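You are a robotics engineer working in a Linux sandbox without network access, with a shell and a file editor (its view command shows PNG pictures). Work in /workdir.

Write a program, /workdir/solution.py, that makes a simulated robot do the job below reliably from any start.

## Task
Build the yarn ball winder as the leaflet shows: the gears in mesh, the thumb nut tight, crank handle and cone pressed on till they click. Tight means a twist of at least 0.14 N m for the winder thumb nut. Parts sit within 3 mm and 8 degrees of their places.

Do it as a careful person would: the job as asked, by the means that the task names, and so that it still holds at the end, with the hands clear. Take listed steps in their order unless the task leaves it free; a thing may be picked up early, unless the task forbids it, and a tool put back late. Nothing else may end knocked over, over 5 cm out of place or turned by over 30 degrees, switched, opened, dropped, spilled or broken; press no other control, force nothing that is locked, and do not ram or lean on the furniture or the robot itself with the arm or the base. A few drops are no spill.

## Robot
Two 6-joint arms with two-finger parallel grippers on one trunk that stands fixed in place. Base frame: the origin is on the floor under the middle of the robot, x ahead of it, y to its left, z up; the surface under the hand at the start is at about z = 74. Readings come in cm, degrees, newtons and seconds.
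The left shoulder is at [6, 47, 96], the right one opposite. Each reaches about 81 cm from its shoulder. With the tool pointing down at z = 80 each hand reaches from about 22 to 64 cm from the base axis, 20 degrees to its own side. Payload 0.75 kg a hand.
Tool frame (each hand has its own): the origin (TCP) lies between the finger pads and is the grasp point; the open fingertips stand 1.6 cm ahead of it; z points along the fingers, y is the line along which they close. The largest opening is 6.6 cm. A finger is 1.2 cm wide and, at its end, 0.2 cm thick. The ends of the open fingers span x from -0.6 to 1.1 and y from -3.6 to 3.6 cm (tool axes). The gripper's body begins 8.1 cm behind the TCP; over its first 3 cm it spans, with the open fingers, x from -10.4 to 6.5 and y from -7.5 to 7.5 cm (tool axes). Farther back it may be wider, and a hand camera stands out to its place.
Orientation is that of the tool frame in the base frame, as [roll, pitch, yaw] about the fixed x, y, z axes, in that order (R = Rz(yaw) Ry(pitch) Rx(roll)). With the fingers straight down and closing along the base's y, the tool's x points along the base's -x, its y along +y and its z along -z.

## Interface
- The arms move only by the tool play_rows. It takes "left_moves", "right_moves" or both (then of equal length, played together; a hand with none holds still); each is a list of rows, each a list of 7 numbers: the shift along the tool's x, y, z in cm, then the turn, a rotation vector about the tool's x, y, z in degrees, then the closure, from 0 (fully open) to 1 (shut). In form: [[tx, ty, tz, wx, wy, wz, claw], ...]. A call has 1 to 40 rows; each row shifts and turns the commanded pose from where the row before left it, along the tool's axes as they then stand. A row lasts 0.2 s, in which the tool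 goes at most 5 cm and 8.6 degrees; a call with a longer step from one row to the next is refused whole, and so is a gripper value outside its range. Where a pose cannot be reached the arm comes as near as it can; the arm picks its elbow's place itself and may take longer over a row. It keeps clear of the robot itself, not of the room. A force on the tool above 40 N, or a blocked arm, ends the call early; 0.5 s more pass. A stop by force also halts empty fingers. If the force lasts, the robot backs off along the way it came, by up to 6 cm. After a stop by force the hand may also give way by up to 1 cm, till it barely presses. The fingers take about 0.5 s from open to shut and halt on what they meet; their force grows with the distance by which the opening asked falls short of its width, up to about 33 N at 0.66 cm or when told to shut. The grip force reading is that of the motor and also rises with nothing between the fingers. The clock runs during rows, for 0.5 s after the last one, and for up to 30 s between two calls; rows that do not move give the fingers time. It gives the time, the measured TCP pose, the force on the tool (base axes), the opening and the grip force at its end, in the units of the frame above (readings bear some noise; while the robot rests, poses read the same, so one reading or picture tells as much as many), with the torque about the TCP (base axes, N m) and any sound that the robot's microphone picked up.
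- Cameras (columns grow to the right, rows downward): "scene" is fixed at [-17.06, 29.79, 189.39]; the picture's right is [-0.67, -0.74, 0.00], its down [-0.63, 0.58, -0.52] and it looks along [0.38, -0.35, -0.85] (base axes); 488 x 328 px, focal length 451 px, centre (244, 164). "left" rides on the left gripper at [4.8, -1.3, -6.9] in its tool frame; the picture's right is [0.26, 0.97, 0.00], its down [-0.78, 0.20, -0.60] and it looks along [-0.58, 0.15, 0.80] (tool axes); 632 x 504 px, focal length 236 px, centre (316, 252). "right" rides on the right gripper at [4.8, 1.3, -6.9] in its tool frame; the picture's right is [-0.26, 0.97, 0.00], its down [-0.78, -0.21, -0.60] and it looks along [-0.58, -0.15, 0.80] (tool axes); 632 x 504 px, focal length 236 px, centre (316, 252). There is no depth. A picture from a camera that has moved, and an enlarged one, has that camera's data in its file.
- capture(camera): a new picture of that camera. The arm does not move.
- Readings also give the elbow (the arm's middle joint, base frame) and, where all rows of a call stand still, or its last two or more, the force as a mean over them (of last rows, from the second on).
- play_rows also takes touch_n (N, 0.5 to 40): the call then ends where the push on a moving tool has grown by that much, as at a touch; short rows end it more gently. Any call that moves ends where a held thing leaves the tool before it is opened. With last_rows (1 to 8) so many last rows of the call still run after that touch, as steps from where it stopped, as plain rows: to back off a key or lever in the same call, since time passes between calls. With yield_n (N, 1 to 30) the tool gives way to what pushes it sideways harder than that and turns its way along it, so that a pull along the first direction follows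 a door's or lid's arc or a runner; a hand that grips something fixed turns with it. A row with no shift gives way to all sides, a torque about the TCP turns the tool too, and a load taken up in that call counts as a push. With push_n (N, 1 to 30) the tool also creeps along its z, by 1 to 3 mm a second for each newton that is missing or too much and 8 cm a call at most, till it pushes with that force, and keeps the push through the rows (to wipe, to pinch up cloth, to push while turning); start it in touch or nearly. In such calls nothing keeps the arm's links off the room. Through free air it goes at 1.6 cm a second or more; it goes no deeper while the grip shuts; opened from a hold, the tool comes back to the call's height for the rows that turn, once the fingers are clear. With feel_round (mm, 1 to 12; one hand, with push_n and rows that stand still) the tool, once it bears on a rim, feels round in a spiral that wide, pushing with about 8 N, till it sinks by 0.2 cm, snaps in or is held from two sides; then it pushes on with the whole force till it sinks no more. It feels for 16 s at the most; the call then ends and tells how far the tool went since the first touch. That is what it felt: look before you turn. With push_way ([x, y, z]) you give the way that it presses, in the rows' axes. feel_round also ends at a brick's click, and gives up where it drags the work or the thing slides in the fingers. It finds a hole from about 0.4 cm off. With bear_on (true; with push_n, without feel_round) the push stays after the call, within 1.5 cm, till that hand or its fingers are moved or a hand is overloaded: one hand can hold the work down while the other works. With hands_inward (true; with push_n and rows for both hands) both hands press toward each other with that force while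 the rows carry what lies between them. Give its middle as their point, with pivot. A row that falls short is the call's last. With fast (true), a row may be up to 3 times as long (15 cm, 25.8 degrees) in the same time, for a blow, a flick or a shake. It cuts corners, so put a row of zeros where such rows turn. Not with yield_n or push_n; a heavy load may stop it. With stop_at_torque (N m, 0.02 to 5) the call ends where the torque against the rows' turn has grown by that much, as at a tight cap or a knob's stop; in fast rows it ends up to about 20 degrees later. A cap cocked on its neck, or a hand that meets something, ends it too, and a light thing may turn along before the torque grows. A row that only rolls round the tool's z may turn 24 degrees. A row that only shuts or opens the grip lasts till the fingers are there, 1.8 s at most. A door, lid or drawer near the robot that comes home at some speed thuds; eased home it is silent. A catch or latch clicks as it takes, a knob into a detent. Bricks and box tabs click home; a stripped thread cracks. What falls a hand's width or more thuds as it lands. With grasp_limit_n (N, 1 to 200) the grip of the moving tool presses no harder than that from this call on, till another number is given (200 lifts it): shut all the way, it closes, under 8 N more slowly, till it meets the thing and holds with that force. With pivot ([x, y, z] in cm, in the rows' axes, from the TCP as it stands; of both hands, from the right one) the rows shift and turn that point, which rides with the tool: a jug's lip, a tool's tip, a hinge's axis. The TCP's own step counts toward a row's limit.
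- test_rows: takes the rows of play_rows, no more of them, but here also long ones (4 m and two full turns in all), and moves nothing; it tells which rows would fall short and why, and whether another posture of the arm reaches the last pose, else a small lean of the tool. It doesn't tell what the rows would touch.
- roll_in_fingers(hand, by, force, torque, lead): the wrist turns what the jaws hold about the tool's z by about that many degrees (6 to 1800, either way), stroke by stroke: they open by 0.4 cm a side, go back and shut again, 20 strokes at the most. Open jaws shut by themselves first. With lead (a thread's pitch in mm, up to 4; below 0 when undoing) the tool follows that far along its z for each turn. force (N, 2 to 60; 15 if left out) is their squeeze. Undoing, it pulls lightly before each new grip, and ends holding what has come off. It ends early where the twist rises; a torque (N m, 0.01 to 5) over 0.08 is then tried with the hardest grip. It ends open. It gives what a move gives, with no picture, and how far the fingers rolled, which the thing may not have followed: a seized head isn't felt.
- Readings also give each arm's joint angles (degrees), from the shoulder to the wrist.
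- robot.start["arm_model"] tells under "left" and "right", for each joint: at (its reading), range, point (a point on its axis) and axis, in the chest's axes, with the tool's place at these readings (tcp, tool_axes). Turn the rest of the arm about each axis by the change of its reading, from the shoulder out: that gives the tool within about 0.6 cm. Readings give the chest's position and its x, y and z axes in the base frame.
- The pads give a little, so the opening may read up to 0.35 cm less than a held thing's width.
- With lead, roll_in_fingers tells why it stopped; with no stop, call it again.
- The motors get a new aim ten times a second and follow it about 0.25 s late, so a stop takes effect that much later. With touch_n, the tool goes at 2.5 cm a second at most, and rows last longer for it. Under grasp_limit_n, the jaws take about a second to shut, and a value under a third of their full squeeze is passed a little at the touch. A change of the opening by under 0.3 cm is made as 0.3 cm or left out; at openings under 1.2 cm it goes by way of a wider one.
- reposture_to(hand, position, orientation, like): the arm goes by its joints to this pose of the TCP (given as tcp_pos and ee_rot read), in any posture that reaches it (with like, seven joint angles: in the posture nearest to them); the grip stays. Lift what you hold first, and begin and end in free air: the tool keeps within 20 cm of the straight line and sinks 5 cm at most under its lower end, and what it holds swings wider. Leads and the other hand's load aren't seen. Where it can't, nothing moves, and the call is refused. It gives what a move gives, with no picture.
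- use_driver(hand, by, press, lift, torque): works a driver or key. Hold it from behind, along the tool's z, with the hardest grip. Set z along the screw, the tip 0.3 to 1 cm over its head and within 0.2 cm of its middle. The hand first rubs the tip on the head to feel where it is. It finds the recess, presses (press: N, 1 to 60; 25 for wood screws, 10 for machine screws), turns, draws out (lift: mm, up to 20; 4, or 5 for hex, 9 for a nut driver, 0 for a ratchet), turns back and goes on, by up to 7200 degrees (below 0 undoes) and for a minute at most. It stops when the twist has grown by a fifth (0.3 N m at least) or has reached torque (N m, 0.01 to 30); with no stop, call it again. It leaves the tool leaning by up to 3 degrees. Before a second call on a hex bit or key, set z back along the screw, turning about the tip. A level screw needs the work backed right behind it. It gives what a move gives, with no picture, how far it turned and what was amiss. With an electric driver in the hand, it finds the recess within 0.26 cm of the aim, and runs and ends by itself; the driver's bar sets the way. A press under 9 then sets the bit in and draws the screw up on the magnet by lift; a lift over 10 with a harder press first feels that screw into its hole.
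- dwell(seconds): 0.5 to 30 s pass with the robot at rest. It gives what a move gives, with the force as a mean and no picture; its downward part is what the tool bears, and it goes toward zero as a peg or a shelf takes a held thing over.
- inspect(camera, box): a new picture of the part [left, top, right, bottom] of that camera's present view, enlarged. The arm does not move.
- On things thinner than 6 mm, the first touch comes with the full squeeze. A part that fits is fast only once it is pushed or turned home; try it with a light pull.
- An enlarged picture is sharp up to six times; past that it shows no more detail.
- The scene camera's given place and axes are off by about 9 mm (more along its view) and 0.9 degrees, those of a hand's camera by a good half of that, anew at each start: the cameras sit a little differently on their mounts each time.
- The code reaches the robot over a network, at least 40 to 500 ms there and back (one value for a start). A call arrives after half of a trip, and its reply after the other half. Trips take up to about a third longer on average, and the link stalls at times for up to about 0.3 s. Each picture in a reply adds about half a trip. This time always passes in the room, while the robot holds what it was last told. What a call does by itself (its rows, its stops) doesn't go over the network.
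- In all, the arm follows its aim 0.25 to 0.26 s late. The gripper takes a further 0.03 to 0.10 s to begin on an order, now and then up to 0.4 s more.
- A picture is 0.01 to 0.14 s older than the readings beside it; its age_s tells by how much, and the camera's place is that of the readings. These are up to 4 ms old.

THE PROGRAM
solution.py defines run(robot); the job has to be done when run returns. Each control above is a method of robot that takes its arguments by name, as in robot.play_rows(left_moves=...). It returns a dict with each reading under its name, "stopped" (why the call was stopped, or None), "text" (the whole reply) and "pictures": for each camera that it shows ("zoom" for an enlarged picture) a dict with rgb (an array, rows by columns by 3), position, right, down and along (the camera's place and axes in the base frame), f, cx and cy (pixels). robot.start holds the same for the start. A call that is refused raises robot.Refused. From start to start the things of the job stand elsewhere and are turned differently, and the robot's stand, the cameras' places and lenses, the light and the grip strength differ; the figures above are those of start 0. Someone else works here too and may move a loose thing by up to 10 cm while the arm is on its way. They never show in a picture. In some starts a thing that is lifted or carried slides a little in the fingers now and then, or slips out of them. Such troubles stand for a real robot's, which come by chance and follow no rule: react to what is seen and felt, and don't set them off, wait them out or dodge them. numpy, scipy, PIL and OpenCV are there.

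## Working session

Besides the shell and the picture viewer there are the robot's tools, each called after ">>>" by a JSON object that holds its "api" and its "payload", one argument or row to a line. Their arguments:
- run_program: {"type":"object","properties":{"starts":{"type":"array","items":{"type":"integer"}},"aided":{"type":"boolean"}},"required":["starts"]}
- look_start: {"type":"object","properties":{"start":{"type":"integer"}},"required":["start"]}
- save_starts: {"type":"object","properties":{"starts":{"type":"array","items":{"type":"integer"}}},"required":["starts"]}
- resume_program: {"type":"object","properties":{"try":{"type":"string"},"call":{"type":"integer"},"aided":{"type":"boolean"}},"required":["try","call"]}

Start 0 reads:
clock: 0.0
left_tcp_pos: [34.46, 7.1, 97.84]
left_ee_rot: [179.3, -0.7, 179.8]
left_wrist_force: [-0.2, -0.8, -0.4]
left_ft_torque: [-0.02, 0.01, -0.01]
left_gripper_width: 6.61
left_finger_force: 0.0
left_joint angles: [54.5, 28.2, 0.0, 65.3, 0.1, 87.6, 54.1]
left_elbow: [17.3, 31.21, 119.61]
right_tcp_pos: [31.11, -16.78, 108.88]
right_ee_rot: [-179.3, -0.4, -179.8]
right_wrist_force: [-1.1, -0.5, -0.9]
right_ft_torque: [0.06, 0.0, 0.03]
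right_gripper_width: 6.61
right_finger_force: 0.1
right_joint angles: [50.3, 7.5, 0.0, 75.0, -0.1, 98.3, 50.1]
right_elbow: [12.29, -39.39, 125.01]
chest position: [-0.0, 0.01, 96.01]
chest axes: [[1.0, 0.0004, 0.0], [-0.0004, 1.0, 0.0], [0.0, 0.0, 1.0]]
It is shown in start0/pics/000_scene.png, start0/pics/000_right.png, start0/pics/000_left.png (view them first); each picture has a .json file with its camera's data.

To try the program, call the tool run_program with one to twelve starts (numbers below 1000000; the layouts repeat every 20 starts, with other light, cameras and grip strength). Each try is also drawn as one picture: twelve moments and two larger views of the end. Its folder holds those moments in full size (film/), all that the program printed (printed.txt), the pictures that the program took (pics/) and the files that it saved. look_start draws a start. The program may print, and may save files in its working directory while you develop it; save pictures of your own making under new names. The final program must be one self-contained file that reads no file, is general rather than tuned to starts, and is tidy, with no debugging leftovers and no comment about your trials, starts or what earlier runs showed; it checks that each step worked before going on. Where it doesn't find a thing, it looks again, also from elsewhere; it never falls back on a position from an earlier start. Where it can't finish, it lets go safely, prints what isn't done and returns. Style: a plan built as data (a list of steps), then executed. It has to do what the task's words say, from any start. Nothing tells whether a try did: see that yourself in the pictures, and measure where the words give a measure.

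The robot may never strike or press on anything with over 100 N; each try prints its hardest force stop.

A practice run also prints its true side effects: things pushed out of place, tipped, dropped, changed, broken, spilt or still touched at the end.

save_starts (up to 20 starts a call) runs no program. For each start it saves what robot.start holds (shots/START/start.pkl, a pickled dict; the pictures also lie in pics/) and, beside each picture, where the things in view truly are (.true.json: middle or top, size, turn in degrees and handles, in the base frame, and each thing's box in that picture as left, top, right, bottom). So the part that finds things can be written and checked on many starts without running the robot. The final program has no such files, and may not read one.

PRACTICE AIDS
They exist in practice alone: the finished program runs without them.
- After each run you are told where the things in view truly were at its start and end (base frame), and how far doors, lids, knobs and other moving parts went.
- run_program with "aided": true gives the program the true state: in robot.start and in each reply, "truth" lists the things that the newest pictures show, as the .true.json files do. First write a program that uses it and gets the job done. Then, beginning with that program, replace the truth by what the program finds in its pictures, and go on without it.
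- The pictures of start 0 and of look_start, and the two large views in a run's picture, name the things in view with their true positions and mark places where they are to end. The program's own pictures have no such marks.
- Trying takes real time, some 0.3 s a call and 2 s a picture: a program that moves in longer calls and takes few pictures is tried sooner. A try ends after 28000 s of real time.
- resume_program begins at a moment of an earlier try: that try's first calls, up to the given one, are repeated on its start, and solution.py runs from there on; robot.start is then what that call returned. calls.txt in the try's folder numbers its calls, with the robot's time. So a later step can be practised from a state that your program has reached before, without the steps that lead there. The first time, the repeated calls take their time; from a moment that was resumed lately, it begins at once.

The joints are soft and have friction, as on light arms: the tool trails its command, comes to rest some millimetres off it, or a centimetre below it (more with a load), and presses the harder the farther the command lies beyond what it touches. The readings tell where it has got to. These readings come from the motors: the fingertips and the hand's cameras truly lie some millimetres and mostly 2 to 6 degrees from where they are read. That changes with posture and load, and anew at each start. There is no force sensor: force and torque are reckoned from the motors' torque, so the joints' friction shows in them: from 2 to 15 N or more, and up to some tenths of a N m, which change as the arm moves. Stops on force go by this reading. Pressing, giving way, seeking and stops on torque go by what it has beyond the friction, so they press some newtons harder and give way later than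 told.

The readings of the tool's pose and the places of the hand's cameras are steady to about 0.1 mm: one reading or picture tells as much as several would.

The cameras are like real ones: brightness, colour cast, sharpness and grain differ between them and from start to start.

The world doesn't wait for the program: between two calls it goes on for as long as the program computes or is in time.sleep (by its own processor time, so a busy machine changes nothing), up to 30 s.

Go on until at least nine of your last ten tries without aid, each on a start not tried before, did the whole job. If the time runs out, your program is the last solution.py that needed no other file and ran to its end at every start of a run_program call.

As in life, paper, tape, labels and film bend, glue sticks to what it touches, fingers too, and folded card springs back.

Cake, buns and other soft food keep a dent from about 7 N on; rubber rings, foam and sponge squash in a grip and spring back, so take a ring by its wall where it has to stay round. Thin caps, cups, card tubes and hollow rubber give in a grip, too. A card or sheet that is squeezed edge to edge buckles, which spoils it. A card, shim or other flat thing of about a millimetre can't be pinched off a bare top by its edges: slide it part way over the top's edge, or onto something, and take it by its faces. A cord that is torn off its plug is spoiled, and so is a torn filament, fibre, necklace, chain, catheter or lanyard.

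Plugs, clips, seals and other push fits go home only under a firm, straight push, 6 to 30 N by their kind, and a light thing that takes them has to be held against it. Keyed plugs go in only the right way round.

```bash
cd /workdir; ls -laR . | head -50; cat start0/pics/*.json; nproc; free -g; python3 -V; pip list 2>/dev/null
```

```text
.:
total 16
drwxr-xr-x  4 agent agent 4096 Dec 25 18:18 .
drwxr-xr-x 22 root  root  4096 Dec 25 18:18 ..
drwxr-xr-x  2 agent agent 4096 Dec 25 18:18 pics
drwxr-xr-x  3 agent agent 4096 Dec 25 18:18 start0

./pics:
total 8
drwxr-xr-x 2 agent agent 4096 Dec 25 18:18 .
drwxr-xr-x 4 agent agent 4096 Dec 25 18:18 ..

./start0:
total 12
drwxr-xr-x 3 agent agent 4096 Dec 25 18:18 .
drwxr-xr-x 4 agent agent 4096 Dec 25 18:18 ..
drwxr-xr-x 2 agent agent 4096 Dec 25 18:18 pics

./start0/pics:
total 1096
drwxr-xr-x 2 agent agent   4096 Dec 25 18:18 .
drwxr-xr-x 3 agent agent   4096 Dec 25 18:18 ..
-rw-r--r-- 1 agent agent    194 Jan  1  1970 000_left.json
-rw-r--r-- 1 agent agent 388155 Jan  1  1970 000_left.png
-rw-r--r-- 1 agent agent    197 Jan  1  1970 000_right.json
-rw-r--r-- 1 agent agent 452179 Jan  1  1970 000_right.png
-rw-r--r-- 1 agent agent    197 Jan  1  1970 000_scene.json
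-rw-r--r-- 1 agent agent 256950 Jan  1  1970 000_scene.png
{"position": [29.84, 5.79, 104.84], "right": [-0.2513, 0.9678, 0.0146], "down": [0.7837, 0.1946, 0.5898], "along": [0.568, 0.1597, -0.8074], "f": 235.7, "cx": 316.0, "cy": 252.0, "age_s": 0.028}{"position": [26.31, -15.51, 115.87], "right": [0.2522, 0.9675, -0.0145], "down": [0.7812, -0.1947, 0.5931], "along": [0.5711, -0.1609, -0.805], "f": 235.7, "cx": 316.0, "cy": 252.0, "age_s": 0.02}{"position": [-17.06, 29.79, 189.39], "right": [-0.6737, -0.739, 0.0], "down": [-0.6315, 0.5757, -0.5194], "along": [0.3838, -0.3499, -0.8545], "f": 450.6, "cx": 244.0, "cy": 164.0, "age_s": 0.048}2
               total        used        free      shared  buff/cache   available
Mem:               3           0           3           0           0           3
Swap:              0           0           0
Python 3.13.15
```

View /workdir/start0/pics/000_scene.png

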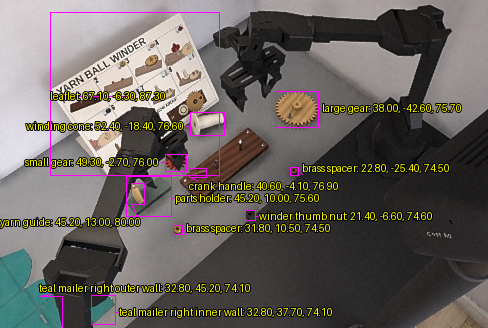

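View /workdir/start0/pics/000_right.png

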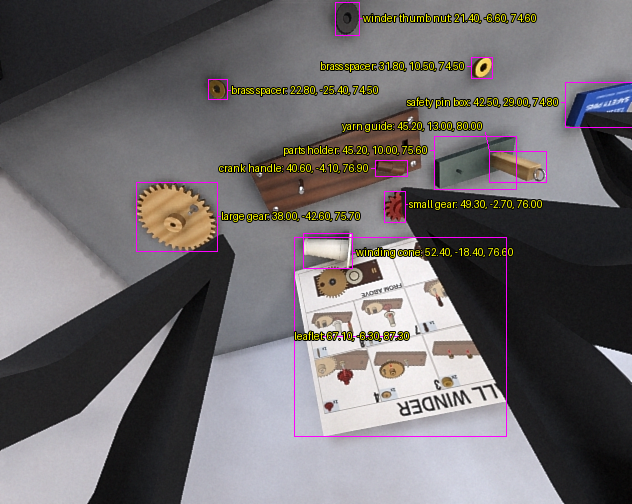

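View /workdir/start0/pics/000_left.png

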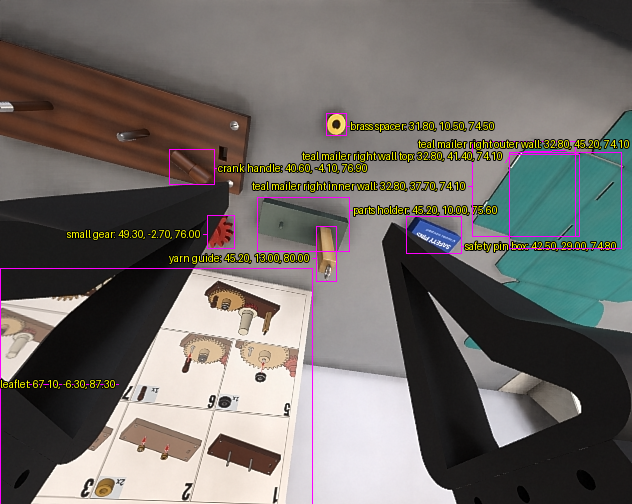

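>>> {"api": "save_starts", "payload": {
  "starts": [0,1,2,3,4,5,6,7,8,9,10,11,12,13,14,15,16,17,18,19]
}}

```text
shots/0: start.pkl, pics/000_scene.true.json, pics/000_right.true.json, pics/000_left.true.json
shots/1: start.pkl, pics/000_scene.true.json, pics/000_right.true.json, pics/000_left.true.json
shots/2: start.pkl, pics/000_scene.true.json, pics/000_right.true.json, pics/000_left.true.json
shots/3: start.pkl, pics/000_scene.true.json, pics/000_right.true.json, pics/000_left.true.json
shots/4: start.pkl, pics/000_scene.true.json, pics/000_right.true.json, pics/000_left.true.json
shots/5: start.pkl, pics/000_scene.true.json, pics/000_right.true.json, pics/000_left.true.json
shots/6: start.pkl, pics/000_scene.true.json, pics/000_right.true.json, pics/000_left.true.json
shots/7: start.pkl, pics/000_scene.true.json, pics/000_right.true.json, pics/000_left.true.json
shots/8: start.pkl, pics/000_scene.true.json, pics/000_right.true.json, pics/000_left.true.json
shots/9: start.pkl, pics/000_scene.true.json, pics/000_right.true.json, pics/000_left.true.json
shots/10: start.pkl, pics/000_scene.true.json, pics/000_right.true.json, pics/000_left.true.json
shots/11: start.pkl, pics/000_scene.true.json, pics/000_right.true.json, pics/000_left.true.json
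shots/12: start.pkl, pics/000_scene.true.json, pics/000_right.true.json, pics/000_left.true.json
shots/13: start.pkl, pics/000_scene.true.json, pics/000_right.true.json, pics/000_left.true.json
shots/14: start.pkl, pics/000_scene.true.json, pics/000_right.true.json, pics/000_left.true.json
shots/15: start.pkl, pics/000_scene.true.json, pics/000_right.true.json, pics/000_left.true.json
shots/16: start.pkl, pics/000_scene.true.json, pics/000_right.true.json, pics/000_left.true.json
shots/17: start.pkl, pics/000_scene.true.json, pics/000_right.true.json, pics/000_left.true.json
shots/18: start.pkl, pics/000_scene.true.json, pics/000_right.true.json, pics/000_left.true.json
shots/19: start.pkl, pics/000_scene.true.json, pics/000_right.true.json, pics/000_left.true.json
```

>>> {"api": "look_start", "payload": {
  "start": 1
}}

```text
clock: 0.0
left_tcp_pos: [33.87, 9.77, 97.85]
left_ee_rot: [179.2, -0.6, 179.7]
left_wrist_force: [-1.2, 0.7, -0.2]
left_ft_torque: [0.0, -0.01, 0.02]
left_gripper_width: 6.59
left_finger_force: 0.1
left_joint angles: [53.2, 22.7, 0.0, 74.1, 0.0, 84.2, 52.9]
left_elbow: [16.18, 33.31, 121.39]
right_tcp_pos: [31.29, -16.45, 110.64]
right_ee_rot: [-179.3, -0.6, -179.8]
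right_wrist_force: [-0.5, 0.3, -0.3]
right_ft_torque: [-0.02, -0.01, -0.01]
right_gripper_width: 6.59
right_finger_force: 0.0
right_joint angles: [50.4, 9.0, 0.0, 69.7, 0.0, 102.3, 50.1]
right_elbow: [12.69, -38.9, 124.69]
chest position: [0.02, -0.01, 96.0]
chest axes: [[1.0, 0.0, 0.0], [0.0, 1.0, 0.0], [0.0, 0.0, 1.0]]
pictures: runs/002_start1/pics/000_scene.png, runs/002_start1/pics/000_right.png, runs/002_start1/pics/000_left.png
```

```bash
cd /workdir; cat shots/0/pics/000_scene.true.json; echo; cat shots/0/pics/000_right.true.json; echo; python3 -c "
import pickle
s=pickle.load(open('shots/0/start.pkl','rb'))
for k,v in s.items():
    if k=='pictures':
        for c,p in v.items(): print(c,{a:(b if a!='rgb' else b.shape) for a,b in p.items()})
    else: print(k,':',v)
"; python3 -c "import cv2,scipy,numpy,PIL;print(cv2.__version__,scipy.__version__,numpy.__version__,PIL.__version__)"; python3 -c "import matplotlib; print(matplotlib.__version__)"; python3 -c "import torch"; python3 -c "import sklearn"; python3 -c "import numba"; which gcc g++
```

```text
{"time_s": 0.0, "things": [{"name": "brass spacer", "centre": [31.8, 10.5, 74.5], "size": [2.2, 2.2, 1.0], "yaw": 23.0, "tilt": 0, "foot_top_z": [74.0, 75.0], "box": [173, 225, 182, 234]}, {"name": "brass spacer", "centre": [22.8, -25.4, 74.5], "size": [2.2, 2.2, 1.0], "yaw": 44.0, "tilt": 0, "foot_top_z": [74.0, 75.0], "box": [290, 167, 298, 175]}, {"name": "large gear", "centre": [38.0, -42.6, 75.7], "size": [13.5, 13.5, 3.4], "yaw": 104.0, "tilt": 0, "foot_top_z": [74.0, 77.4], "box": [275, 91, 318, 127]}, {"name": "small gear", "centre": [49.3, -2.7, 76.0], "size": [6.3, 6.2, 4.0], "yaw": 88.0, "tilt": 0, "foot_top_z": [74.0, 78.0], "box": [165, 154, 186, 171]}, {"name": "yarn guide", "centre": [45.2, 13.0,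 80.0], "size": [1.6, 2.0, 11.6], "yaw": -90.0, "tilt": 0, "foot_top_z": [74.2, 85.7], "box": [131, 183, 144, 204]}, {"name": "winder thumb nut", "centre": [21.4, -6.6, 74.6], "size": [2.8, 2.8, 1.3], "yaw": -87.0, "tilt": 0, "foot_top_z": [74.0, 75.3], "box": [245, 210, 255, 220]}, {"name": "crank handle", "centre": [40.6, -4.1, 76.9], "size": [1.9, 1.9, 4.9], "yaw": -117.0, "tilt": 87, "foot_top_z": [75.8, 78.0], "box": [189, 168, 206, 177]}, {"name": "winding cone", "centre": [52.4, -18.4, 76.6], "size": [7.0, 7.0, 9.2], "yaw": -33.0, "tilt": 102, "foot_top_z": [70.8, 82.3], "box": [190, 112, 224, 135]}, {"name": "parts holder", "centre": [45.2, 10.0, 75.6], "size": [12.0, 4.8, 3.2], "yaw": -90.0, "tilt": 0, "foot_top_z": [74.0, 77.2], "box": [126, 176, 171, 216]}, {"name": "safety pin box", "centre": [42.5, 29.0, 74.8], "size": [7.5, 4.5, 1.7], "yaw": -97.0, "tilt": 0, "foot_top_z": [74.0, 75.7]}, {"name": "leaflet", "centre": [67.1, -6.3, 87.3], "size": [42.0, 19.3, 26.5], "yaw": -90.0, "tilt": 0, "foot_top_z": [74.0, 100.5], "box": [50, 12, 219, 175]}, {"name": "teal mailer right inner wall", "centre": [32.8, 37.7, 74.1], "handles": [[32.8, 35.1, 74.1]], "moves": "turns", "axis": [-1.0, 0.0, 0.0], "pivot": [32.8, 41.1, 74.1], "now": 0.0, "shut_open": [90.0, 0.0], "box": [91, 295, 115, 324]}, {"name": "teal mailer right wall top", "centre": [32.8, 41.4, 74.1], "moves": "turns", "axis": [-1.0, 0.0, 0.0], "pivot": [32.8, 41.8, 74.1], "now": 0.0, "shut_open": [90.0, 0.0]}, {"name": "teal mailer right outer wall", "centre": [32.8, 45.2, 74.1], "moves": "turns", "axis": [-1.0, 0.0, 0.0], "pivot": [32.8, 48.7, 74.1], "now": 0.0, "shut_open": [90.0, 0.0], "box": [39, 296, 62, 328]}]}
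{"time_s": 0.0, "things": [{"name": "brass spacer", "centre": [31.8, 10.5, 74.5], "size": [2.2, 2.2, 1.0], "yaw": 23.0, "tilt": 0, "foot_top_z": [74.0, 75.0], "box": [471, 57, 492, 78]}, {"name": "brass spacer", "centre": [22.8, -25.4, 74.5], "size": [2.2, 2.2, 1.0], "yaw": 44.0, "tilt": 0, "foot_top_z": [74.0, 75.0], "box": [208, 79, 227, 99]}, {"name": "large gear", "centre": [38.0, -42.6, 75.7], "size": [13.5, 13.5, 3.4], "yaw": 104.0, "tilt": 0, "foot_top_z": [74.0, 77.4], "box": [136, 182, 217, 251]}, {"name": "small gear", "centre": [49.3, -2.7, 76.0], "size": [6.3, 6.2, 4.0], "yaw": 88.0, "tilt": 0, "foot_top_z": [74.0, 78.0], "box": [384, 191, 405, 222]}, {"name": "yarn guide", "centre": [45.2, 13.0, 80.0], "size": [1.6, 2.0, 11.6], "yaw": -90.0, "tilt": 0, "foot_top_z": [74.2, 85.7], "box": [489, 151, 546, 182]}, {"name": "winder thumb nut", "centre": [21.4, -6.6, 74.6], "size": [2.8, 2.8, 1.3], "yaw": -87.0, "tilt": 0, "foot_top_z": [74.0, 75.3], "box": [335, 2, 359, 35]}, {"name": "crank handle", "centre": [40.6, -4.1, 76.9], "size": [1.9, 1.9, 4.9], "yaw": -117.0, "tilt": 87, "foot_top_z": [75.8, 78.0], "box": [375, 160, 407, 176]}, {"name": "winding cone", "centre": [52.4, -18.4, 76.6], "size": [7.0, 7.0, 9.2], "yaw": -33.0, "tilt": 102, "foot_top_z": [70.8, 82.3], "box": [303, 233, 352, 268]}, {"name": "parts holder", "centre": [45.2, 10.0, 75.6], "size": [12.0, 4.8, 3.2], "yaw": -90.0, "tilt": 0, "foot_top_z": [74.0, 77.2], "box": [434, 136, 516, 189]}, {"name": "safety pin box", "centre": [42.5, 29.0, 74.8], "size": [7.5, 4.5, 1.7], "yaw": -97.0, "tilt": 0, "foot_top_z": [74.0, 75.7], "box": [565, 82, 632, 127]}, {"name": "leaflet", "centre": [67.1, -6.3, 87.3], "size": [42.0, 19.3, 26.5], "yaw": -90.0, "tilt": 0, "foot_top_z": [74.0, 100.5], "box": [294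, 237, 506, 436]}, {"name": "teal mailer right inner wall", "centre": [32.8, 37.7, 74.1], "handles": [[32.8, 35.1, 74.1]], "moves": "turns", "axis": [-1.0, 0.0, 0.0], "pivot": [32.8, 41.1, 74.1], "now": 0.0, "shut_open": [90.0, 0.0]}, {"name": "teal mailer right wall top", "centre": [32.8, 41.4, 74.1], "moves": "turns", "axis": [-1.0, 0.0, 0.0], "pivot": [32.8, 41.8, 74.1], "now": 0.0, "shut_open": [90.0, 0.0]}, {"name": "teal mailer right outer wall", "centre": [32.8, 45.2, 74.1], "moves": "turns", "axis": [-1.0, 0.0, 0.0], "pivot": [32.8, 48.7, 74.1], "now": 0.0, "shut_open": [90.0, 0.0]}]}
stopped : None
text : clock: 0.0
left_tcp_pos: [34.46, 7.1, 97.84]
left_ee_rot: [179.3, -0.7, 179.8]
left_wrist_force: [-0.2, -0.8, -0.4]
left_ft_torque: [-0.02, 0.01, -0.01]
left_gripper_width: 6.61
left_finger_force: 0.0
left_joint angles: [54.5, 28.2, 0.0, 65.3, 0.1, 87.6, 54.1]
left_elbow: [17.3, 31.21, 119.61]
right_tcp_pos: [31.11, -16.78, 108.88]
right_ee_rot: [-179.3, -0.4, -179.8]
right_wrist_force: [-1.1, -0.5, -0.9]
right_ft_torque: [0.06, 0.0, 0.03]
right_gripper_width: 6.61
right_finger_force: 0.1
right_joint angles: [50.3, 7.5, 0.0, 75.0, -0.1, 98.3, 50.1]
right_elbow: [12.29, -39.39, 125.01]
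chest position: [-0.0, 0.01, 96.01]
chest axes: [[1.0, 0.0004, 0.0], [-0.0004, 1.0, 0.0], [0.0, 0.0, 1.0]]
clock : 0.0
left_tcp_pos : [34.46, 7.1, 97.84]
left_ee_rot : [179.3, -0.7, 179.8]
left_wrist_force : [-0.2, -0.8, -0.4]
left_ft_torque : [-0.02, 0.01, -0.01]
left_gripper_width : 6.61
left_finger_force : 0.0
left_joint angles : [54.5, 28.2, 0.0, 65.3, 0.1, 87.6, 54.1]
left_elbow : [17.3, 31.21, 119.61]
right_tcp_pos : [31.11, -16.78, 108.88]
right_ee_rot : [-179.3, -0.4, -179.8]
right_wrist_force : [-1.1, -0.5, -0.9]
right_ft_torque : [0.06, 0.0, 0.03]
right_gripper_width : 6.61
right_finger_force : 0.1
right_joint angles : [50.3, 7.5, 0.0, 75.0, -0.1, 98.3, 50.1]
right_elbow : [12.29, -39.39, 125.01]
chest position : [-0.0, 0.01, 96.01]
chest axes : [[1.0, 0.0004, 0.0], [-0.0004, 1.0, 0.0], [0.0, 0.0, 1.0]]
scene {'position': array([-17.06,  29.79, 189.39]), 'right': array([-0.6737, -0.739 ,  0.    ]), 'down': array([-0.6315,  0.5757, -0.5194]), 'along': array([ 0.3838, -0.3499, -0.8545]), 'f': 450.6, 'cx': 244.0, 'cy': 164.0, 'age_s': 0.048, 'rgb': (328, 488, 3)}
right {'position': array([ 26.31, -15.51, 115.87]), 'right': array([ 0.2522,  0.9675, -0.0145]), 'down': array([ 0.7812, -0.1947,  0.5931]), 'along': array([ 0.5711, -0.1609, -0.805 ]), 'f': 235.7, 'cx': 316.0, 'cy': 252.0, 'age_s': 0.02, 'rgb': (504, 632, 3)}
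left {'position': array([ 29.84,   5.79, 104.84]), 'right': array([-0.2513,  0.9678,  0.0146]), 'down': array([0.7837, 0.1946, 0.5898]), 'along': array([ 0.568 ,  0.1597, -0.8074]), 'f': 235.7, 'cx': 316.0, 'cy': 252.0, 'age_s': 0.028, 'rgb': (504, 632, 3)}
arm_model : {'left': {'at': [54.46, 28.2, 0.0, 65.25, 0.14, 87.56, 54.13], 'range': [[-175.0, 175.0], [-104.0, 70.0], [0.0, 0.0], [2.0, 178.0], [-175.0, 175.0], [-105.0, 126.0], [-175.0, 175.0]], 'point': [[6.0, 47.0, -4.8], [6.0, 47.0, 0.0], [6.0, 47.0, 0.0], [17.29, 31.2, 23.63], [28.9, 14.95, 22.42], [34.7, 6.83, 21.82], [34.57, 6.96, 11.35]], 'axis': [[0.0, 0.0, -1.0], [0.8137, 0.5813, 0.0], [0.0, 0.0, 0.0], [0.8137, 0.5813, 0.0], [-0.5803, 0.8122, 0.0602], [0.8136, 0.5814, -0.0025], [0.0122, -0.0129, 0.9998]], 'slides': [False, False, False, False, False, False, False], 'tcp': [34.46, 7.09, 1.85], 'tool_axes': [[-0.9999, 0.0047, 0.0115], [0.0049, 0.9999, 0.0128], [-0.0114, 0.0129, -0.9999]]}, 'right': {'at': [50.33, 7.5, 0.0, 75.03, -0.08, 98.31, 50.06], 'range': [[-175.0, 175.0], [-104.0, 70.0], [0.0, 0.0], [2.0, 178.0], [-175.0, 175.0], [-105.0, 126.0], [-175.0, 175.0]], 'point': [[6.0, -47.0, -4.81], [6.0, -47.0, 0.0], [6.0, -47.0, 0.0], [12.27, -39.44, 28.97], [24.93, -24.18, 31.56], [31.26, -16.55, 32.86], [31.17, -16.67, 22.39]], 'axis': [[0.0, 0.0, 1.0], [-0.7697, 0.6384, 0.0], [0.0, 0.0, 0.0], [-0.7697, 0.6384, 0.0], [0.633, 0.7632, 0.1299], [-0.7696, 0.6385, -0.0013], [-0.0083, -0.0121, -0.9999]], 'slides': [False, False, False, False, False, False, False], 'tcp': [31.1, -16.79, 12.89], 'tool_axes': [[-1.0, -0.0037, 0.0076], [-0.0037, 0.9999, -0.0121], [-0.0075, -0.0121, -0.9999]]}}
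4.12.0 1.16.1 2.3.5 12.3.0Traceback (most recent call last):
  File "<string>", line 1, in <module>
    import matplotlib; print(matplotlib.__version__)
    ^^^^^^^^^^^^^^^^^
ModuleNotFoundError: No module named 'matplotlib'
Traceback (most recent call last):
  File "<string>", line 1, in <module>
    import torch
ModuleNotFoundError: No module named 'torch'
Traceback (most recent call last):
  File "<string>", line 1, in <module>
    import sklearn
ModuleNotFoundError: No module named 'sklearn'
Traceback (most recent call last):
  File "<string>", line 1, in <module>
    import numba
ModuleNotFoundError: No module named 'numba'
which: no gcc in (/usr/local/sbin:/usr/local/bin:/usr/sbin:/usr/bin:/sbin:/bin)
which: no g++ in (/usr/local/sbin:/usr/local/bin:/usr/sbin:/usr/bin:/sbin:/bin)
```

View /workdir/runs/002_start1/pics/000_scene.png

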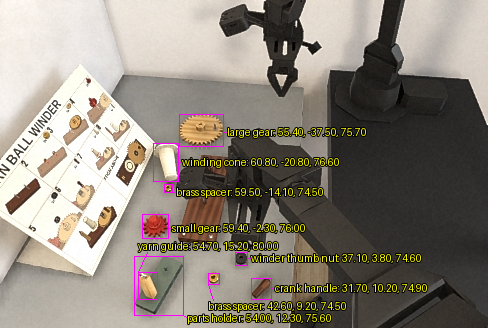

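View /workdir/runs/002_start1/pics/000_right.png

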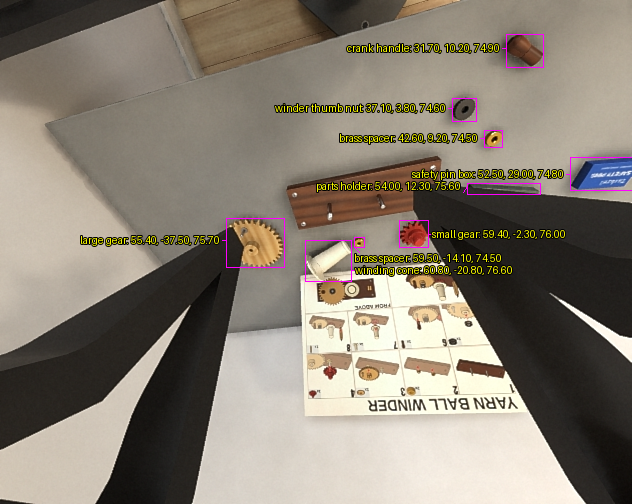

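```bash
cd /workdir; cat > tab.py <<'E'
import json,pickle,numpy as np
for s in range(20):
    d={}
    for c in ('scene','left','right'):
        for t in json.load(open(f'shots/{s}/pics/000_{c}.true.json'))['things']:
            if 'size' in t: d[(t['name'],tuple(t['centre']))]=t
    st=pickle.load(open(f'shots/{s}/start.pkl','rb'))
    print('==',s,st['left_tcp_pos'],st['right_tcp_pos'],st['chest position'], st['pictures']['scene']['position'], st['pictures']['scene']['f'],st['pictures']['left']['f'],st['pictures']['right']['f'])
    for k,t in sorted(d.items()):
        print('   ',t['name'].ljust(20),t['centre'],t['size'],t['yaw'],t['tilt'])
E
python3 tab.py
```

```text
== 0 [34.46, 7.1, 97.84] [31.11, -16.78, 108.88] [-0.0, 0.01, 96.01] [-17.06  29.79 189.39] 450.6 235.7 235.7
    brass spacer         [22.8, -25.4, 74.5] [2.2, 2.2, 1.0] 44.0 0
    brass spacer         [31.8, 10.5, 74.5] [2.2, 2.2, 1.0] 23.0 0
    crank handle         [40.6, -4.1, 76.9] [1.9, 1.9, 4.9] -117.0 87
    large gear           [38.0, -42.6, 75.7] [13.5, 13.5, 3.4] 104.0 0
    leaflet              [67.1, -6.3, 87.3] [42.0, 19.3, 26.5] -90.0 0
    parts holder         [45.2, 10.0, 75.6] [12.0, 4.8, 3.2] -90.0 0
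    safety pin box       [42.5, 29.0, 74.8] [7.5, 4.5, 1.7] -97.0 0
    small gear           [49.3, -2.7, 76.0] [6.3, 6.2, 4.0] 88.0 0
    winder thumb nut     [21.4, -6.6, 74.6] [2.8, 2.8, 1.3] -87.0 0
    winding cone         [52.4, -18.4, 76.6] [7.0, 7.0, 9.2] -33.0 102
    yarn guide           [45.2, 13.0, 80.0] [1.6, 2.0, 11.6] -90.0 0
== 1 [33.87, 9.77, 97.85] [31.29, -16.45, 110.64] [0.02, -0.01, 96.0] [ 29.77  46.01 155.51] 384.5 235.7 235.7
    brass spacer         [42.6, 9.2, 74.5] [2.2, 2.2, 1.0] -38.0 0
    brass spacer         [59.5, -14.1, 74.5] [2.2, 2.2, 1.0] -99.0 0
    crank handle         [31.7, 10.2, 74.9] [1.9, 1.9, 4.9] 133.0 88
    large gear           [55.4, -37.5, 75.7] [13.5, 13.5, 3.4] -177.0 0
    parts holder         [54.0, 12.3, 75.6] [12.0, 4.8, 3.2] -105.0 0
    safety pin box       [52.5, 29.0, 74.8] [7.5, 4.5, 1.7] -97.0 0
    small gear           [59.4, -2.3, 76.0] [6.3, 6.2, 4.0] -80.0 0
    winder thumb nut     [37.1, 3.8, 74.6] [2.8, 2.8, 1.3] 152.0 0
    winding cone         [60.8, -20.8, 76.6] [7.0, 7.0, 9.2] 33.0 102
    yarn guide           [54.7, 15.2, 80.0] [1.6, 2.0, 11.6] -105.0 0
== 2 [34.76, 5.42, 97.79] [39.57, -37.55, 103.95] [0.01, 0.0, 95.99] [-47.91  55.24 163.88] 450.6 235.7 235.7
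    brass spacer         [27.9, -49.5, 74.5] [2.2, 2.2, 1.0] -143.0 0
    brass spacer         [46.3, -21.6, 74.5] [2.2, 2.2, 1.0] 99.0 0
    large gear           [56.0, -39.2, 75.7] [13.5, 13.5, 3.4] 60.0 0
    leaflet              [64.8, -4.6, 87.3] [42.0, 19.3, 26.5] -76.0 0
    parts holder         [44.9, 4.9, 75.6] [12.0, 4.8, 3.2] -89.0 0
    safety pin box       [42.5, 24.0, 74.8] [7.5, 4.5, 1.7] -97.0 0
    small gear           [29.9, 15.0, 76.0] [6.3, 6.2, 4.0] 74.0 0
    winder thumb nut     [28.1, -30.6, 74.6] [2.8, 2.8, 1.3] -113.0 0
    winding cone         [39.6, -46.0, 76.6] [7.0, 7.0, 9.2] 99.0 102
    yarn guide           [44.8, 7.9, 80.0] [1.6, 2.0, 11.6] -89.0 0
== 3 [28.75, 1.65, 103.66] [36.33, -27.88, 101.01] [0.01, 0.0, 95.99] [  1.25  56.79 176.73] 450.6 235.7 235.7
    brass spacer         [59.8, -17.7, 74.5] [2.2, 2.2, 1.0] 68.0 0
    brass spacer         [60.2, -27.2, 74.5] [2.2, 2.2, 1.0] -73.0 0
    crank handle         [54.2, 1.9, 74.9] [1.9, 1.9, 4.9] 175.0 88
    large gear           [47.0, -38.7, 75.7] [13.5, 13.5, 3.4] 89.0 0
    leaflet              [74.9, -16.7, 87.3] [42.0, 19.3, 26.5] -90.0 0
    parts holder         [42.8, 10.6, 75.6] [12.0, 4.8, 3.2] -88.0 0
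    small gear           [58.7, -9.3, 76.0] [6.3, 6.2, 4.0] -46.0 0
    winder thumb nut     [29.9, -33.0, 74.6] [2.8, 2.8, 1.3] -117.0 0
    winding cone         [35.6, -12.6, 76.6] [7.0, 7.0, 9.2] -30.0 102
    yarn guide           [42.7, 13.6, 80.0] [1.6, 2.0, 11.6] -88.0 0
== 4 [28.06, 6.67, 107.11] [33.84, -24.42, 105.67] [0.01, -0.0, 95.99] [  3.02  50.29 189.02] 450.6 235.7 235.7
    brass spacer         [34.2, -18.0, 74.5] [2.2, 2.2, 1.0] 124.0 0
    brass spacer         [59.8, -3.2, 74.5] [2.2, 2.2, 1.0] -4.0 0
    crank handle         [30.9, -9.6, 74.9] [1.9, 1.9, 4.9] -135.0 88
    large gear           [45.4, -41.0, 75.7] [13.5, 13.5, 3.4] -172.0 0
    parts holder         [43.2, 8.4, 75.6] [12.0, 4.8, 3.2] -112.0 0
    safety pin box       [52.5, 24.0, 74.8] [7.5, 4.5, 1.7] -97.0 0
    small gear           [31.2, -28.8, 76.0] [6.3, 6.2, 4.0] -103.0 0
    winder thumb nut     [58.7, -11.7, 74.6] [2.8, 2.8, 1.3] -90.0 0
    winding cone         [58.1, -21.2, 76.6] [7.0, 7.0, 9.2] 43.0 102
    yarn guide           [44.3, 11.2, 80.0] [1.6, 2.0, 11.6] -112.0 0
== 5 [34.39, 7.43, 100.93] [35.51, -21.97, 104.51] [0.01, -0.0, 96.01] [ 29.41 -13.24 174.13] 365.7 235.7 235.7
    brass spacer         [44.7, -12.2, 74.5] [2.2, 2.2, 1.0] 142.0 0
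    brass spacer         [60.8, 8.7, 74.5] [2.2, 2.2, 1.0] -8.0 0
    crank handle         [44.3, -16.5, 74.9] [1.9, 1.9, 4.9] 150.0 88
    large gear           [55.4, -37.4, 75.7] [13.5, 13.5, 3.4] -36.0 0
    parts holder         [49.3, 10.3, 75.6] [12.0, 4.8, 3.2] -80.0 0
    safety pin box       [57.5, 29.0, 74.8] [7.5, 4.5, 1.7] -97.0 0
    small gear           [68.0, -9.3, 76.0] [6.3, 6.2, 4.0] 18.0 0
    winder thumb nut     [40.3, 0.3, 74.6] [2.8, 2.8, 1.3] 43.0 0
    winding cone         [37.9, -29.6, 76.6] [7.0, 7.0, 9.2] -128.0 102
    yarn guide           [48.7, 13.2, 80.0] [1.6, 2.0, 11.6] -80.0 0
== 6 [35.16, -0.65, 97.72] [35.91, -36.78, 104.83] [0.01, -0.0, 96.0] [-28.9   67.55 216.74] 450.6 235.7 235.7
    brass spacer         [31.0, -32.4, 74.5] [2.2, 2.2, 1.0] -143.0 0
    brass spacer         [39.3, 19.5, 74.5] [2.2, 2.2, 1.0] 138.0 0
    crank handle         [34.7, -11.6, 74.9] [1.9, 1.9, 4.9] -153.0 87
    large gear           [52.8, -33.2, 75.7] [13.5, 13.5, 3.4] -21.0 0
    leaflet              [73.2, -13.0, 87.3] [42.0, 19.3, 26.5] -90.0 0
    parts holder         [50.6, 9.3, 75.6] [12.0, 4.8, 3.2] -87.0 0
    safety pin box       [47.5, 29.0, 74.8] [7.5, 4.5, 1.7] -97.0 0
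    small gear           [35.5, 6.0, 76.0] [6.3, 6.2, 4.0] 47.0 0
    winder thumb nut     [51.7, -3.5, 74.6] [2.8, 2.8, 1.3] 12.0 0
    winding cone         [32.7, -42.6, 76.6] [7.0, 7.0, 9.2] -56.0 102
    yarn guide           [50.5, 12.3, 80.0] [1.6, 2.0, 11.6] -87.0 0
== 7 [28.23, 5.91, 106.24] [31.33, -16.37, 104.86] [-0.0, 0.01, 96.0] [ -4.28 121.26 179.24] 450.6 235.7 235.7
    brass spacer         [31.4, -1.6, 74.5] [2.2, 2.2, 1.0] 156.0 0
    brass spacer         [42.2, 3.4, 74.5] [2.2, 2.2, 1.0] -109.0 0
    crank handle         [58.5, -0.9, 74.9] [1.9, 1.9, 4.9] -168.0 88
    large gear           [62.7, -33.3, 75.7] [13.5, 13.5, 3.4] -92.0 0
    parts holder         [59.3, 12.3, 75.6] [12.0, 4.8, 3.2] -79.0 0
    small gear           [41.7, 11.6, 76.0] [6.3, 6.2, 4.0] 119.0 0
    winder thumb nut     [47.9, -37.3, 74.6] [2.8, 2.8, 1.3] 25.0 0
    winding cone         [45.2, -30.0, 76.6] [7.0, 7.0, 9.2] -130.0 102
    yarn guide           [58.7, 15.3, 80.0] [1.6, 2.0, 11.6] -79.0 0
== 8 [34.95, 4.22, 97.74] [34.12, -24.04, 108.43] [-0.01, -0.0, 96.01] [ -5.64 106.77 193.67] 450.6 235.7 235.7
    brass spacer         [27.6, 6.3, 74.5] [2.2, 2.2, 1.0] -172.0 0
    brass spacer         [28.2, -26.9, 74.5] [2.2, 2.2, 1.0] 57.0 0
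    crank handle         [54.2, 18.0, 74.9] [1.9, 1.9, 4.9] -5.0 88
    large gear           [54.9, -32.5, 75.7] [13.5, 13.5, 3.4] -5.0 0
    parts holder         [54.7, -1.1, 75.6] [12.0, 4.8, 3.2] -77.0 0
    safety pin box       [47.5, 24.0, 74.8] [7.5, 4.5, 1.7] -97.0 0
    small gear           [39.3, 2.5, 76.0] [6.3, 6.2, 4.0] 67.0 0
    winder thumb nut     [34.2, -23.7, 74.6] [2.8, 2.8, 1.3] 176.0 0
    winding cone         [30.5, -48.0, 76.6] [7.0, 7.0, 9.2] -105.0 102
    yarn guide           [54.0, 1.8, 80.0] [1.6, 2.0, 11.6] -77.0 0
== 9 [32.85, 13.02, 103.41] [30.51, -17.82, 108.46] [-0.0, -0.02, 95.99] [-21.76  63.26 216.42] 450.6 235.7 235.7
    brass spacer         [41.6, -5.0, 74.5] [2.2, 2.2, 1.0] -46.0 0
    brass spacer         [61.6, 15.4, 74.5] [2.2, 2.2, 1.0] 43.0 0
    crank handle         [42.4, -3.5, 75.5] [1.9, 1.9, 4.9] -169.0 111
    large gear           [55.9, -32.6, 75.7] [13.5, 13.5, 3.4] 103.0 0
    parts holder         [58.8, 3.2, 75.6] [12.0, 4.8, 3.2] -69.0 0
    safety pin box       [52.5, 29.0, 74.8] [7.5, 4.5, 1.7] -97.0 0
    small gear           [31.9, 0.0, 76.0] [6.3, 6.2, 4.0] 30.0 0
    winder thumb nut     [57.1, -20.0, 74.6] [2.8, 2.8, 1.3] -29.0 0
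    winding cone         [36.7, -41.5, 76.6] [7.0, 7.0, 9.2] -169.0 102
    yarn guide           [57.7, 6.0, 80.0] [1.6, 2.0, 11.6] -69.0 0
== 10 [35.25, -0.56, 97.69] [31.91, -35.79, 105.38] [0.02, 0.0, 95.98] [-36.59  46.45 221.13] 450.6 235.7 235.7
    brass spacer         [25.9, -1.8, 74.5] [2.2, 2.2, 1.0] -5.0 0
    brass spacer         [29.7, -38.6, 74.5] [2.2, 2.2, 1.0] 87.0 0
    crank handle         [48.3, -3.2, 74.9] [1.9, 1.9, 4.9] -11.0 88
    large gear           [43.6, -44.3, 75.7] [13.5, 13.5, 3.4] -57.0 0
    leaflet              [68.4, -18.7, 87.3] [42.0, 19.3, 26.5] -90.0 0
    parts holder         [49.2, 5.5, 75.6] [12.0, 4.8, 3.2] -110.0 0
    safety pin box       [42.5, 24.0, 74.8] [7.5, 4.5, 1.7] -97.0 0
    small gear           [50.0, -23.7, 76.0] [6.3, 6.2, 4.0] -6.0 0
    winder thumb nut     [28.1, -16.4, 74.6] [2.8, 2.8, 1.3] 161.0 0
    winding cone         [23.8, -25.4, 76.5] [7.0, 7.0, 9.2] 5.0 102
    yarn guide           [50.3, 8.4, 80.0] [1.6, 2.0, 11.6] -110.0 0
== 11 [28.68, -2.12, 97.72] [36.89, -37.05, 107.96] [-0.01, 0.0, 96.01] [  4.8   26.82 165.37] 406.8 235.7 235.7
    brass spacer         [28.3, -8.5, 74.5] [2.2, 2.2, 1.0] -11.0 0
    brass spacer         [36.8, -35.7, 74.5] [2.2, 2.2, 1.0] 175.0 0
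    crank handle         [41.3, -26.5, 76.9] [1.9, 1.9, 4.9] -128.0 87
    large gear           [58.3, -45.4, 75.7] [13.5, 13.5, 3.4] 7.0 0
    leaflet              [66.2, -14.3, 87.3] [42.0, 19.3, 26.5] -83.0 0
    parts holder         [44.6, 7.9, 75.6] [12.0, 4.8, 3.2] -79.0 0
    safety pin box       [47.5, 24.0, 74.8] [7.5, 4.5, 1.7] -97.0 0
    small gear           [32.4, 2.2, 76.0] [6.3, 6.2, 4.0] 96.0 0
    winder thumb nut     [27.1, -31.7, 74.6] [2.8, 2.8, 1.3] 140.0 0
    winding cone         [38.7, -47.8, 76.5] [7.0, 7.0, 9.2] -147.0 102
    yarn guide           [44.0, 10.8, 80.0] [1.6, 2.0, 11.6] -79.0 0
== 12 [28.83, 0.14, 103.57] [29.84, -29.29, 110.68] [-0.0, -0.01, 96.01] [ 29.8  -12.11 174.04] 359.2 235.7 235.7
    brass spacer         [37.2, -1.3, 74.5] [2.2, 2.2, 1.0] -31.0 0
    brass spacer         [38.3, -22.8, 74.5] [2.2, 2.2, 1.0] 43.0 0
    crank handle         [58.9, -22.2, 74.9] [1.9, 1.9, 4.9] 27.0 88
    large gear           [59.8, -34.2, 75.7] [13.5, 13.5, 3.4] 179.0 0
    parts holder         [50.8, 5.1, 75.6] [12.0, 4.8, 3.2] -123.0 0
    safety pin box       [52.5, 19.0, 74.8] [7.5, 4.5, 1.7] -97.0 0
    small gear           [62.3, -10.7, 76.0] [6.3, 6.2, 4.0] 61.0 0
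    winder thumb nut     [36.7, -29.1, 74.6] [2.8, 2.8, 1.3] 38.0 0
    winding cone         [35.1, -42.3, 76.6] [7.0, 7.0, 9.2] -106.0 102
    yarn guide           [52.5, 7.6, 80.0] [1.6, 2.0, 11.6] -123.0 0
== 13 [28.77, 1.76, 105.11] [44.97, -31.95, 102.63] [0.01, 0.02, 96.01] [ 19.67  47.55 138.62] 450.6 235.7 235.7
    brass spacer         [35.4, -11.2, 74.5] [2.2, 2.2, 1.0] -107.0 0
    brass spacer         [37.6, -32.2, 74.5] [2.2, 2.2, 1.0] -132.0 0
    crank handle         [57.8, -24.6, 74.9] [1.9, 1.9, 4.9] -36.0 88
    large gear           [49.3, -37.3, 75.7] [13.5, 13.5, 3.4] -15.0 0
    leaflet              [77.7, -19.0, 87.3] [42.0, 19.3, 26.5] -84.0 0
    parts holder         [56.0, 10.4, 75.6] [12.0, 4.8, 3.2] -108.0 0
    small gear           [32.4, 0.2, 76.0] [6.3, 6.2, 4.0] 87.0 0
    winder thumb nut     [34.9, -16.9, 74.6] [2.8, 2.8, 1.3] 22.0 0
    winding cone         [33.3, -42.6, 76.6] [7.0, 7.0, 9.2] -90.0 102
    yarn guide           [56.9, 13.3, 80.0] [1.6, 2.0, 11.6] -108.0 0
== 14 [34.16, 8.74, 103.4] [30.83, -17.3, 109.74] [-0.0, 0.01, 95.99] [ 14.18  66.09 180.99] 450.6 235.7 235.7
    brass spacer         [51.7, 6.0, 74.5] [2.2, 2.2, 1.0] 131.0 0
    brass spacer         [57.1, 2.5, 74.5] [2.2, 2.2, 1.0] 26.0 0
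    crank handle         [40.2, 3.5, 74.9] [1.9, 1.9, 4.9] 178.0 88
    large gear           [55.5, -36.9, 75.7] [13.5, 13.5, 3.4] -120.0 0
    parts holder         [51.1, 15.7, 75.6] [12.0, 4.8, 3.2] -97.0 0
    safety pin box       [52.5, 29.0, 74.8] [7.5, 4.5, 1.7] -97.0 0
    small gear           [31.9, -26.8, 76.0] [6.3, 6.2, 4.0] 164.0 0
    winder thumb nut     [35.1, 4.4, 74.6] [2.8, 2.8, 1.3] 65.0 0
    winding cone         [60.8, -20.2, 76.6] [7.0, 7.0, 9.2] -118.0 102
    yarn guide           [51.5, 18.7, 80.0] [1.6, 2.0, 11.6] -97.0 0
== 15 [34.03, 8.99, 100.99] [32.13, -14.54, 103.27] [0.0, -0.02, 96.0] [-13.59  37.41 144.12] 449.8 235.7 235.7
    brass spacer         [22.2, 4.9, 74.5] [2.2, 2.2, 1.0] -1.0 0
    brass spacer         [54.1, 14.1, 74.5] [2.2, 2.2, 1.0] -81.0 0
    crank handle         [51.4, 21.7, 74.9] [1.9, 1.9, 4.9] -56.0 88
    large gear           [44.0, -36.6, 75.7] [13.5, 13.5, 3.4] -120.0 0
    leaflet              [68.0, -6.4, 87.3] [42.0, 19.3, 26.5] -88.0 0
    parts holder         [50.6, -0.6, 75.6] [12.0, 4.8, 3.2] -63.0 0
    safety pin box       [42.5, 29.0, 74.8] [7.5, 4.5, 1.7] -97.0 0
    small gear           [27.4, -8.6, 76.0] [6.3, 6.2, 4.0] 129.0 0
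    winder thumb nut     [20.8, -28.3, 74.6] [2.8, 2.8, 1.3] -110.0 0
    winding cone         [46.2, -20.8, 76.6] [7.0, 7.0, 9.2] 89.0 102
    yarn guide           [49.3, 2.0, 80.0] [1.6, 2.0, 11.6] -63.0 0
== 16 [28.81, -0.24, 104.74] [37.14, -41.38, 104.75] [-0.01, -0.01, 95.99] [ 25.83  51.39 134.97] 416.2 235.7 235.7
    brass spacer         [24.1, -39.2, 74.5] [2.2, 2.2, 1.0] -63.0 0
    brass spacer         [31.0, -37.3, 74.5] [2.2, 2.2, 1.0] -18.0 0
    crank handle         [33.5, -11.2, 74.9] [1.9, 1.9, 4.9] -149.0 88
    large gear           [52.6, -41.3, 75.7] [13.5, 13.5, 3.4] -123.0 0
    parts holder         [44.4, 7.5, 75.6] [12.0, 4.8, 3.2] -111.0 0
    safety pin box       [47.5, 24.0, 74.8] [7.5, 4.5, 1.7] -97.0 0
    small gear           [31.4, -2.2, 76.0] [6.3, 6.2, 4.0] 18.0 0
    winder thumb nut     [33.8, -22.1, 74.6] [2.8, 2.8, 1.3] 155.0 0
    winding cone         [33.0, -51.8, 76.6] [7.0, 7.0, 9.2] 19.0 102
    yarn guide           [45.4, 10.3, 80.0] [1.6, 2.0, 11.6] -111.0 0
== 17 [28.37, 5.18, 105.9] [35.17, -22.59, 106.56] [-0.0, 0.01, 96.0] [-18.33  37.55 183.19] 450.6 235.7 235.7
    brass spacer         [45.0, -13.6, 74.5] [2.2, 2.2, 1.0] -132.0 0
    brass spacer         [63.0, -4.6, 74.5] [2.2, 2.2, 1.0] 19.0 0
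    crank handle         [38.1, -13.8, 74.9] [1.9, 1.9, 4.9] -117.0 88
    large gear           [56.2, -39.0, 75.7] [13.5, 13.5, 3.4] -6.0 0
    small gear           [38.9, 12.9, 76.0] [6.3, 6.2, 4.0] -163.0 0
    winder thumb nut     [36.9, -4.6, 74.6] [2.8, 2.8, 1.3] 92.0 0
    winding cone         [35.8, -23.2, 76.6] [7.0, 7.0, 9.2] -166.0 102
    yarn guide           [63.1, 10.3, 80.0] [1.6, 2.0, 11.6] -98.0 0
== 18 [28.76, 1.94, 104.02] [40.2, -39.06, 101.39] [-0.01, 0.0, 95.99] [  4.85  69.13 184.97] 450.6 235.7 235.7
    brass spacer         [28.4, 13.4, 74.5] [2.2, 2.2, 1.0] 59.0 0
    brass spacer         [29.3, -32.0, 74.5] [2.2, 2.2, 1.0] -23.0 0
    crank handle         [53.6, -9.6, 74.9] [1.9, 1.9, 4.9] 65.0 88
    large gear           [48.8, -38.3, 75.7] [13.5, 13.5, 3.4] 145.0 0
    parts holder         [47.2, 12.1, 75.6] [12.0, 4.8, 3.2] -62.0 0
    safety pin box       [47.5, 29.0, 74.8] [7.5, 4.5, 1.7] -97.0 0
    small gear           [33.6, 21.5, 76.0] [6.3, 6.2, 4.0] 66.0 0
    winder thumb nut     [30.4, -12.8, 74.6] [2.8, 2.8, 1.3] 6.0 0
    winding cone         [55.7, -15.9, 76.5] [7.0, 7.0, 9.2] 50.0 102
    yarn guide           [45.8, 14.8, 80.0] [1.6, 2.0, 11.6] -62.0 0
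== 19 [33.49, 11.17, 104.89] [32.85, -12.81, 103.51] [0.0, -0.0, 96.01] [-21.49  47.47 110.05] 450.6 235.7 235.7
    brass spacer         [34.6, -22.4, 74.5] [2.2, 2.2, 1.0] -149.0 0
    brass spacer         [40.9, 13.7, 74.5] [2.2, 2.2, 1.0] 8.0 0
    crank handle         [33.0, 17.1, 74.9] [1.9, 1.9, 4.9] 121.0 88
    large gear           [64.4, -38.4, 75.7] [13.5, 13.5, 3.4] -145.0 0
    leaflet              [67.6, -2.2, 87.3] [42.0, 19.3, 26.5] -86.0 0
    parts holder         [50.3, 11.3, 75.6] [12.0, 4.8, 3.2] -98.0 0
    safety pin box       [47.5, 29.0, 74.8] [7.5, 4.5, 1.7] -97.0 0
    small gear           [30.7, 6.3, 76.0] [6.3, 6.2, 4.0] -43.0 0
    winder thumb nut     [32.3, -5.4, 74.6] [2.8, 2.8, 1.3] -50.0 0
    winding cone         [30.5, -44.2, 76.6] [7.0, 7.0, 9.2] -92.0 102
    yarn guide           [50.7, 14.3, 80.0] [1.6, 2.0, 11.6] -98.0 0
```

```bash
cd /workdir; mkdir -p v; python3 -c "
import pickle,numpy as np,cv2
ims=[pickle.load(open(f'shots/{s}/start.pkl','rb'))['pictures']['scene']['rgb'] for s in range(20)]
print([i.shape for i in ims])
for k in range(2):
    sub=[cv2.resize(i,(488,328)) for i in ims[k*12:k*12+12]]
    while len(sub)<12: sub.append(np.zeros_like(sub[0]))
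    m=np.vstack([np.hstack(sub[r*3:r*3+3]) for r in range(4)])
    cv2.imwrite(f'v/scene{k}.png',m[...,::-1])
"
```

```text
[(328, 488, 3), (328, 488, 3), (328, 488, 3), (328, 488, 3), (328, 488, 3), (328, 488, 3), (328, 488, 3), (328, 488, 3), (328, 488, 3), (328, 488, 3), (328, 488, 3), (328, 488, 3), (328, 488, 3), (328, 488, 3), (328, 488, 3), (328, 488, 3), (328, 488, 3), (328, 488, 3), (328, 488, 3), (328, 488, 3)]
```

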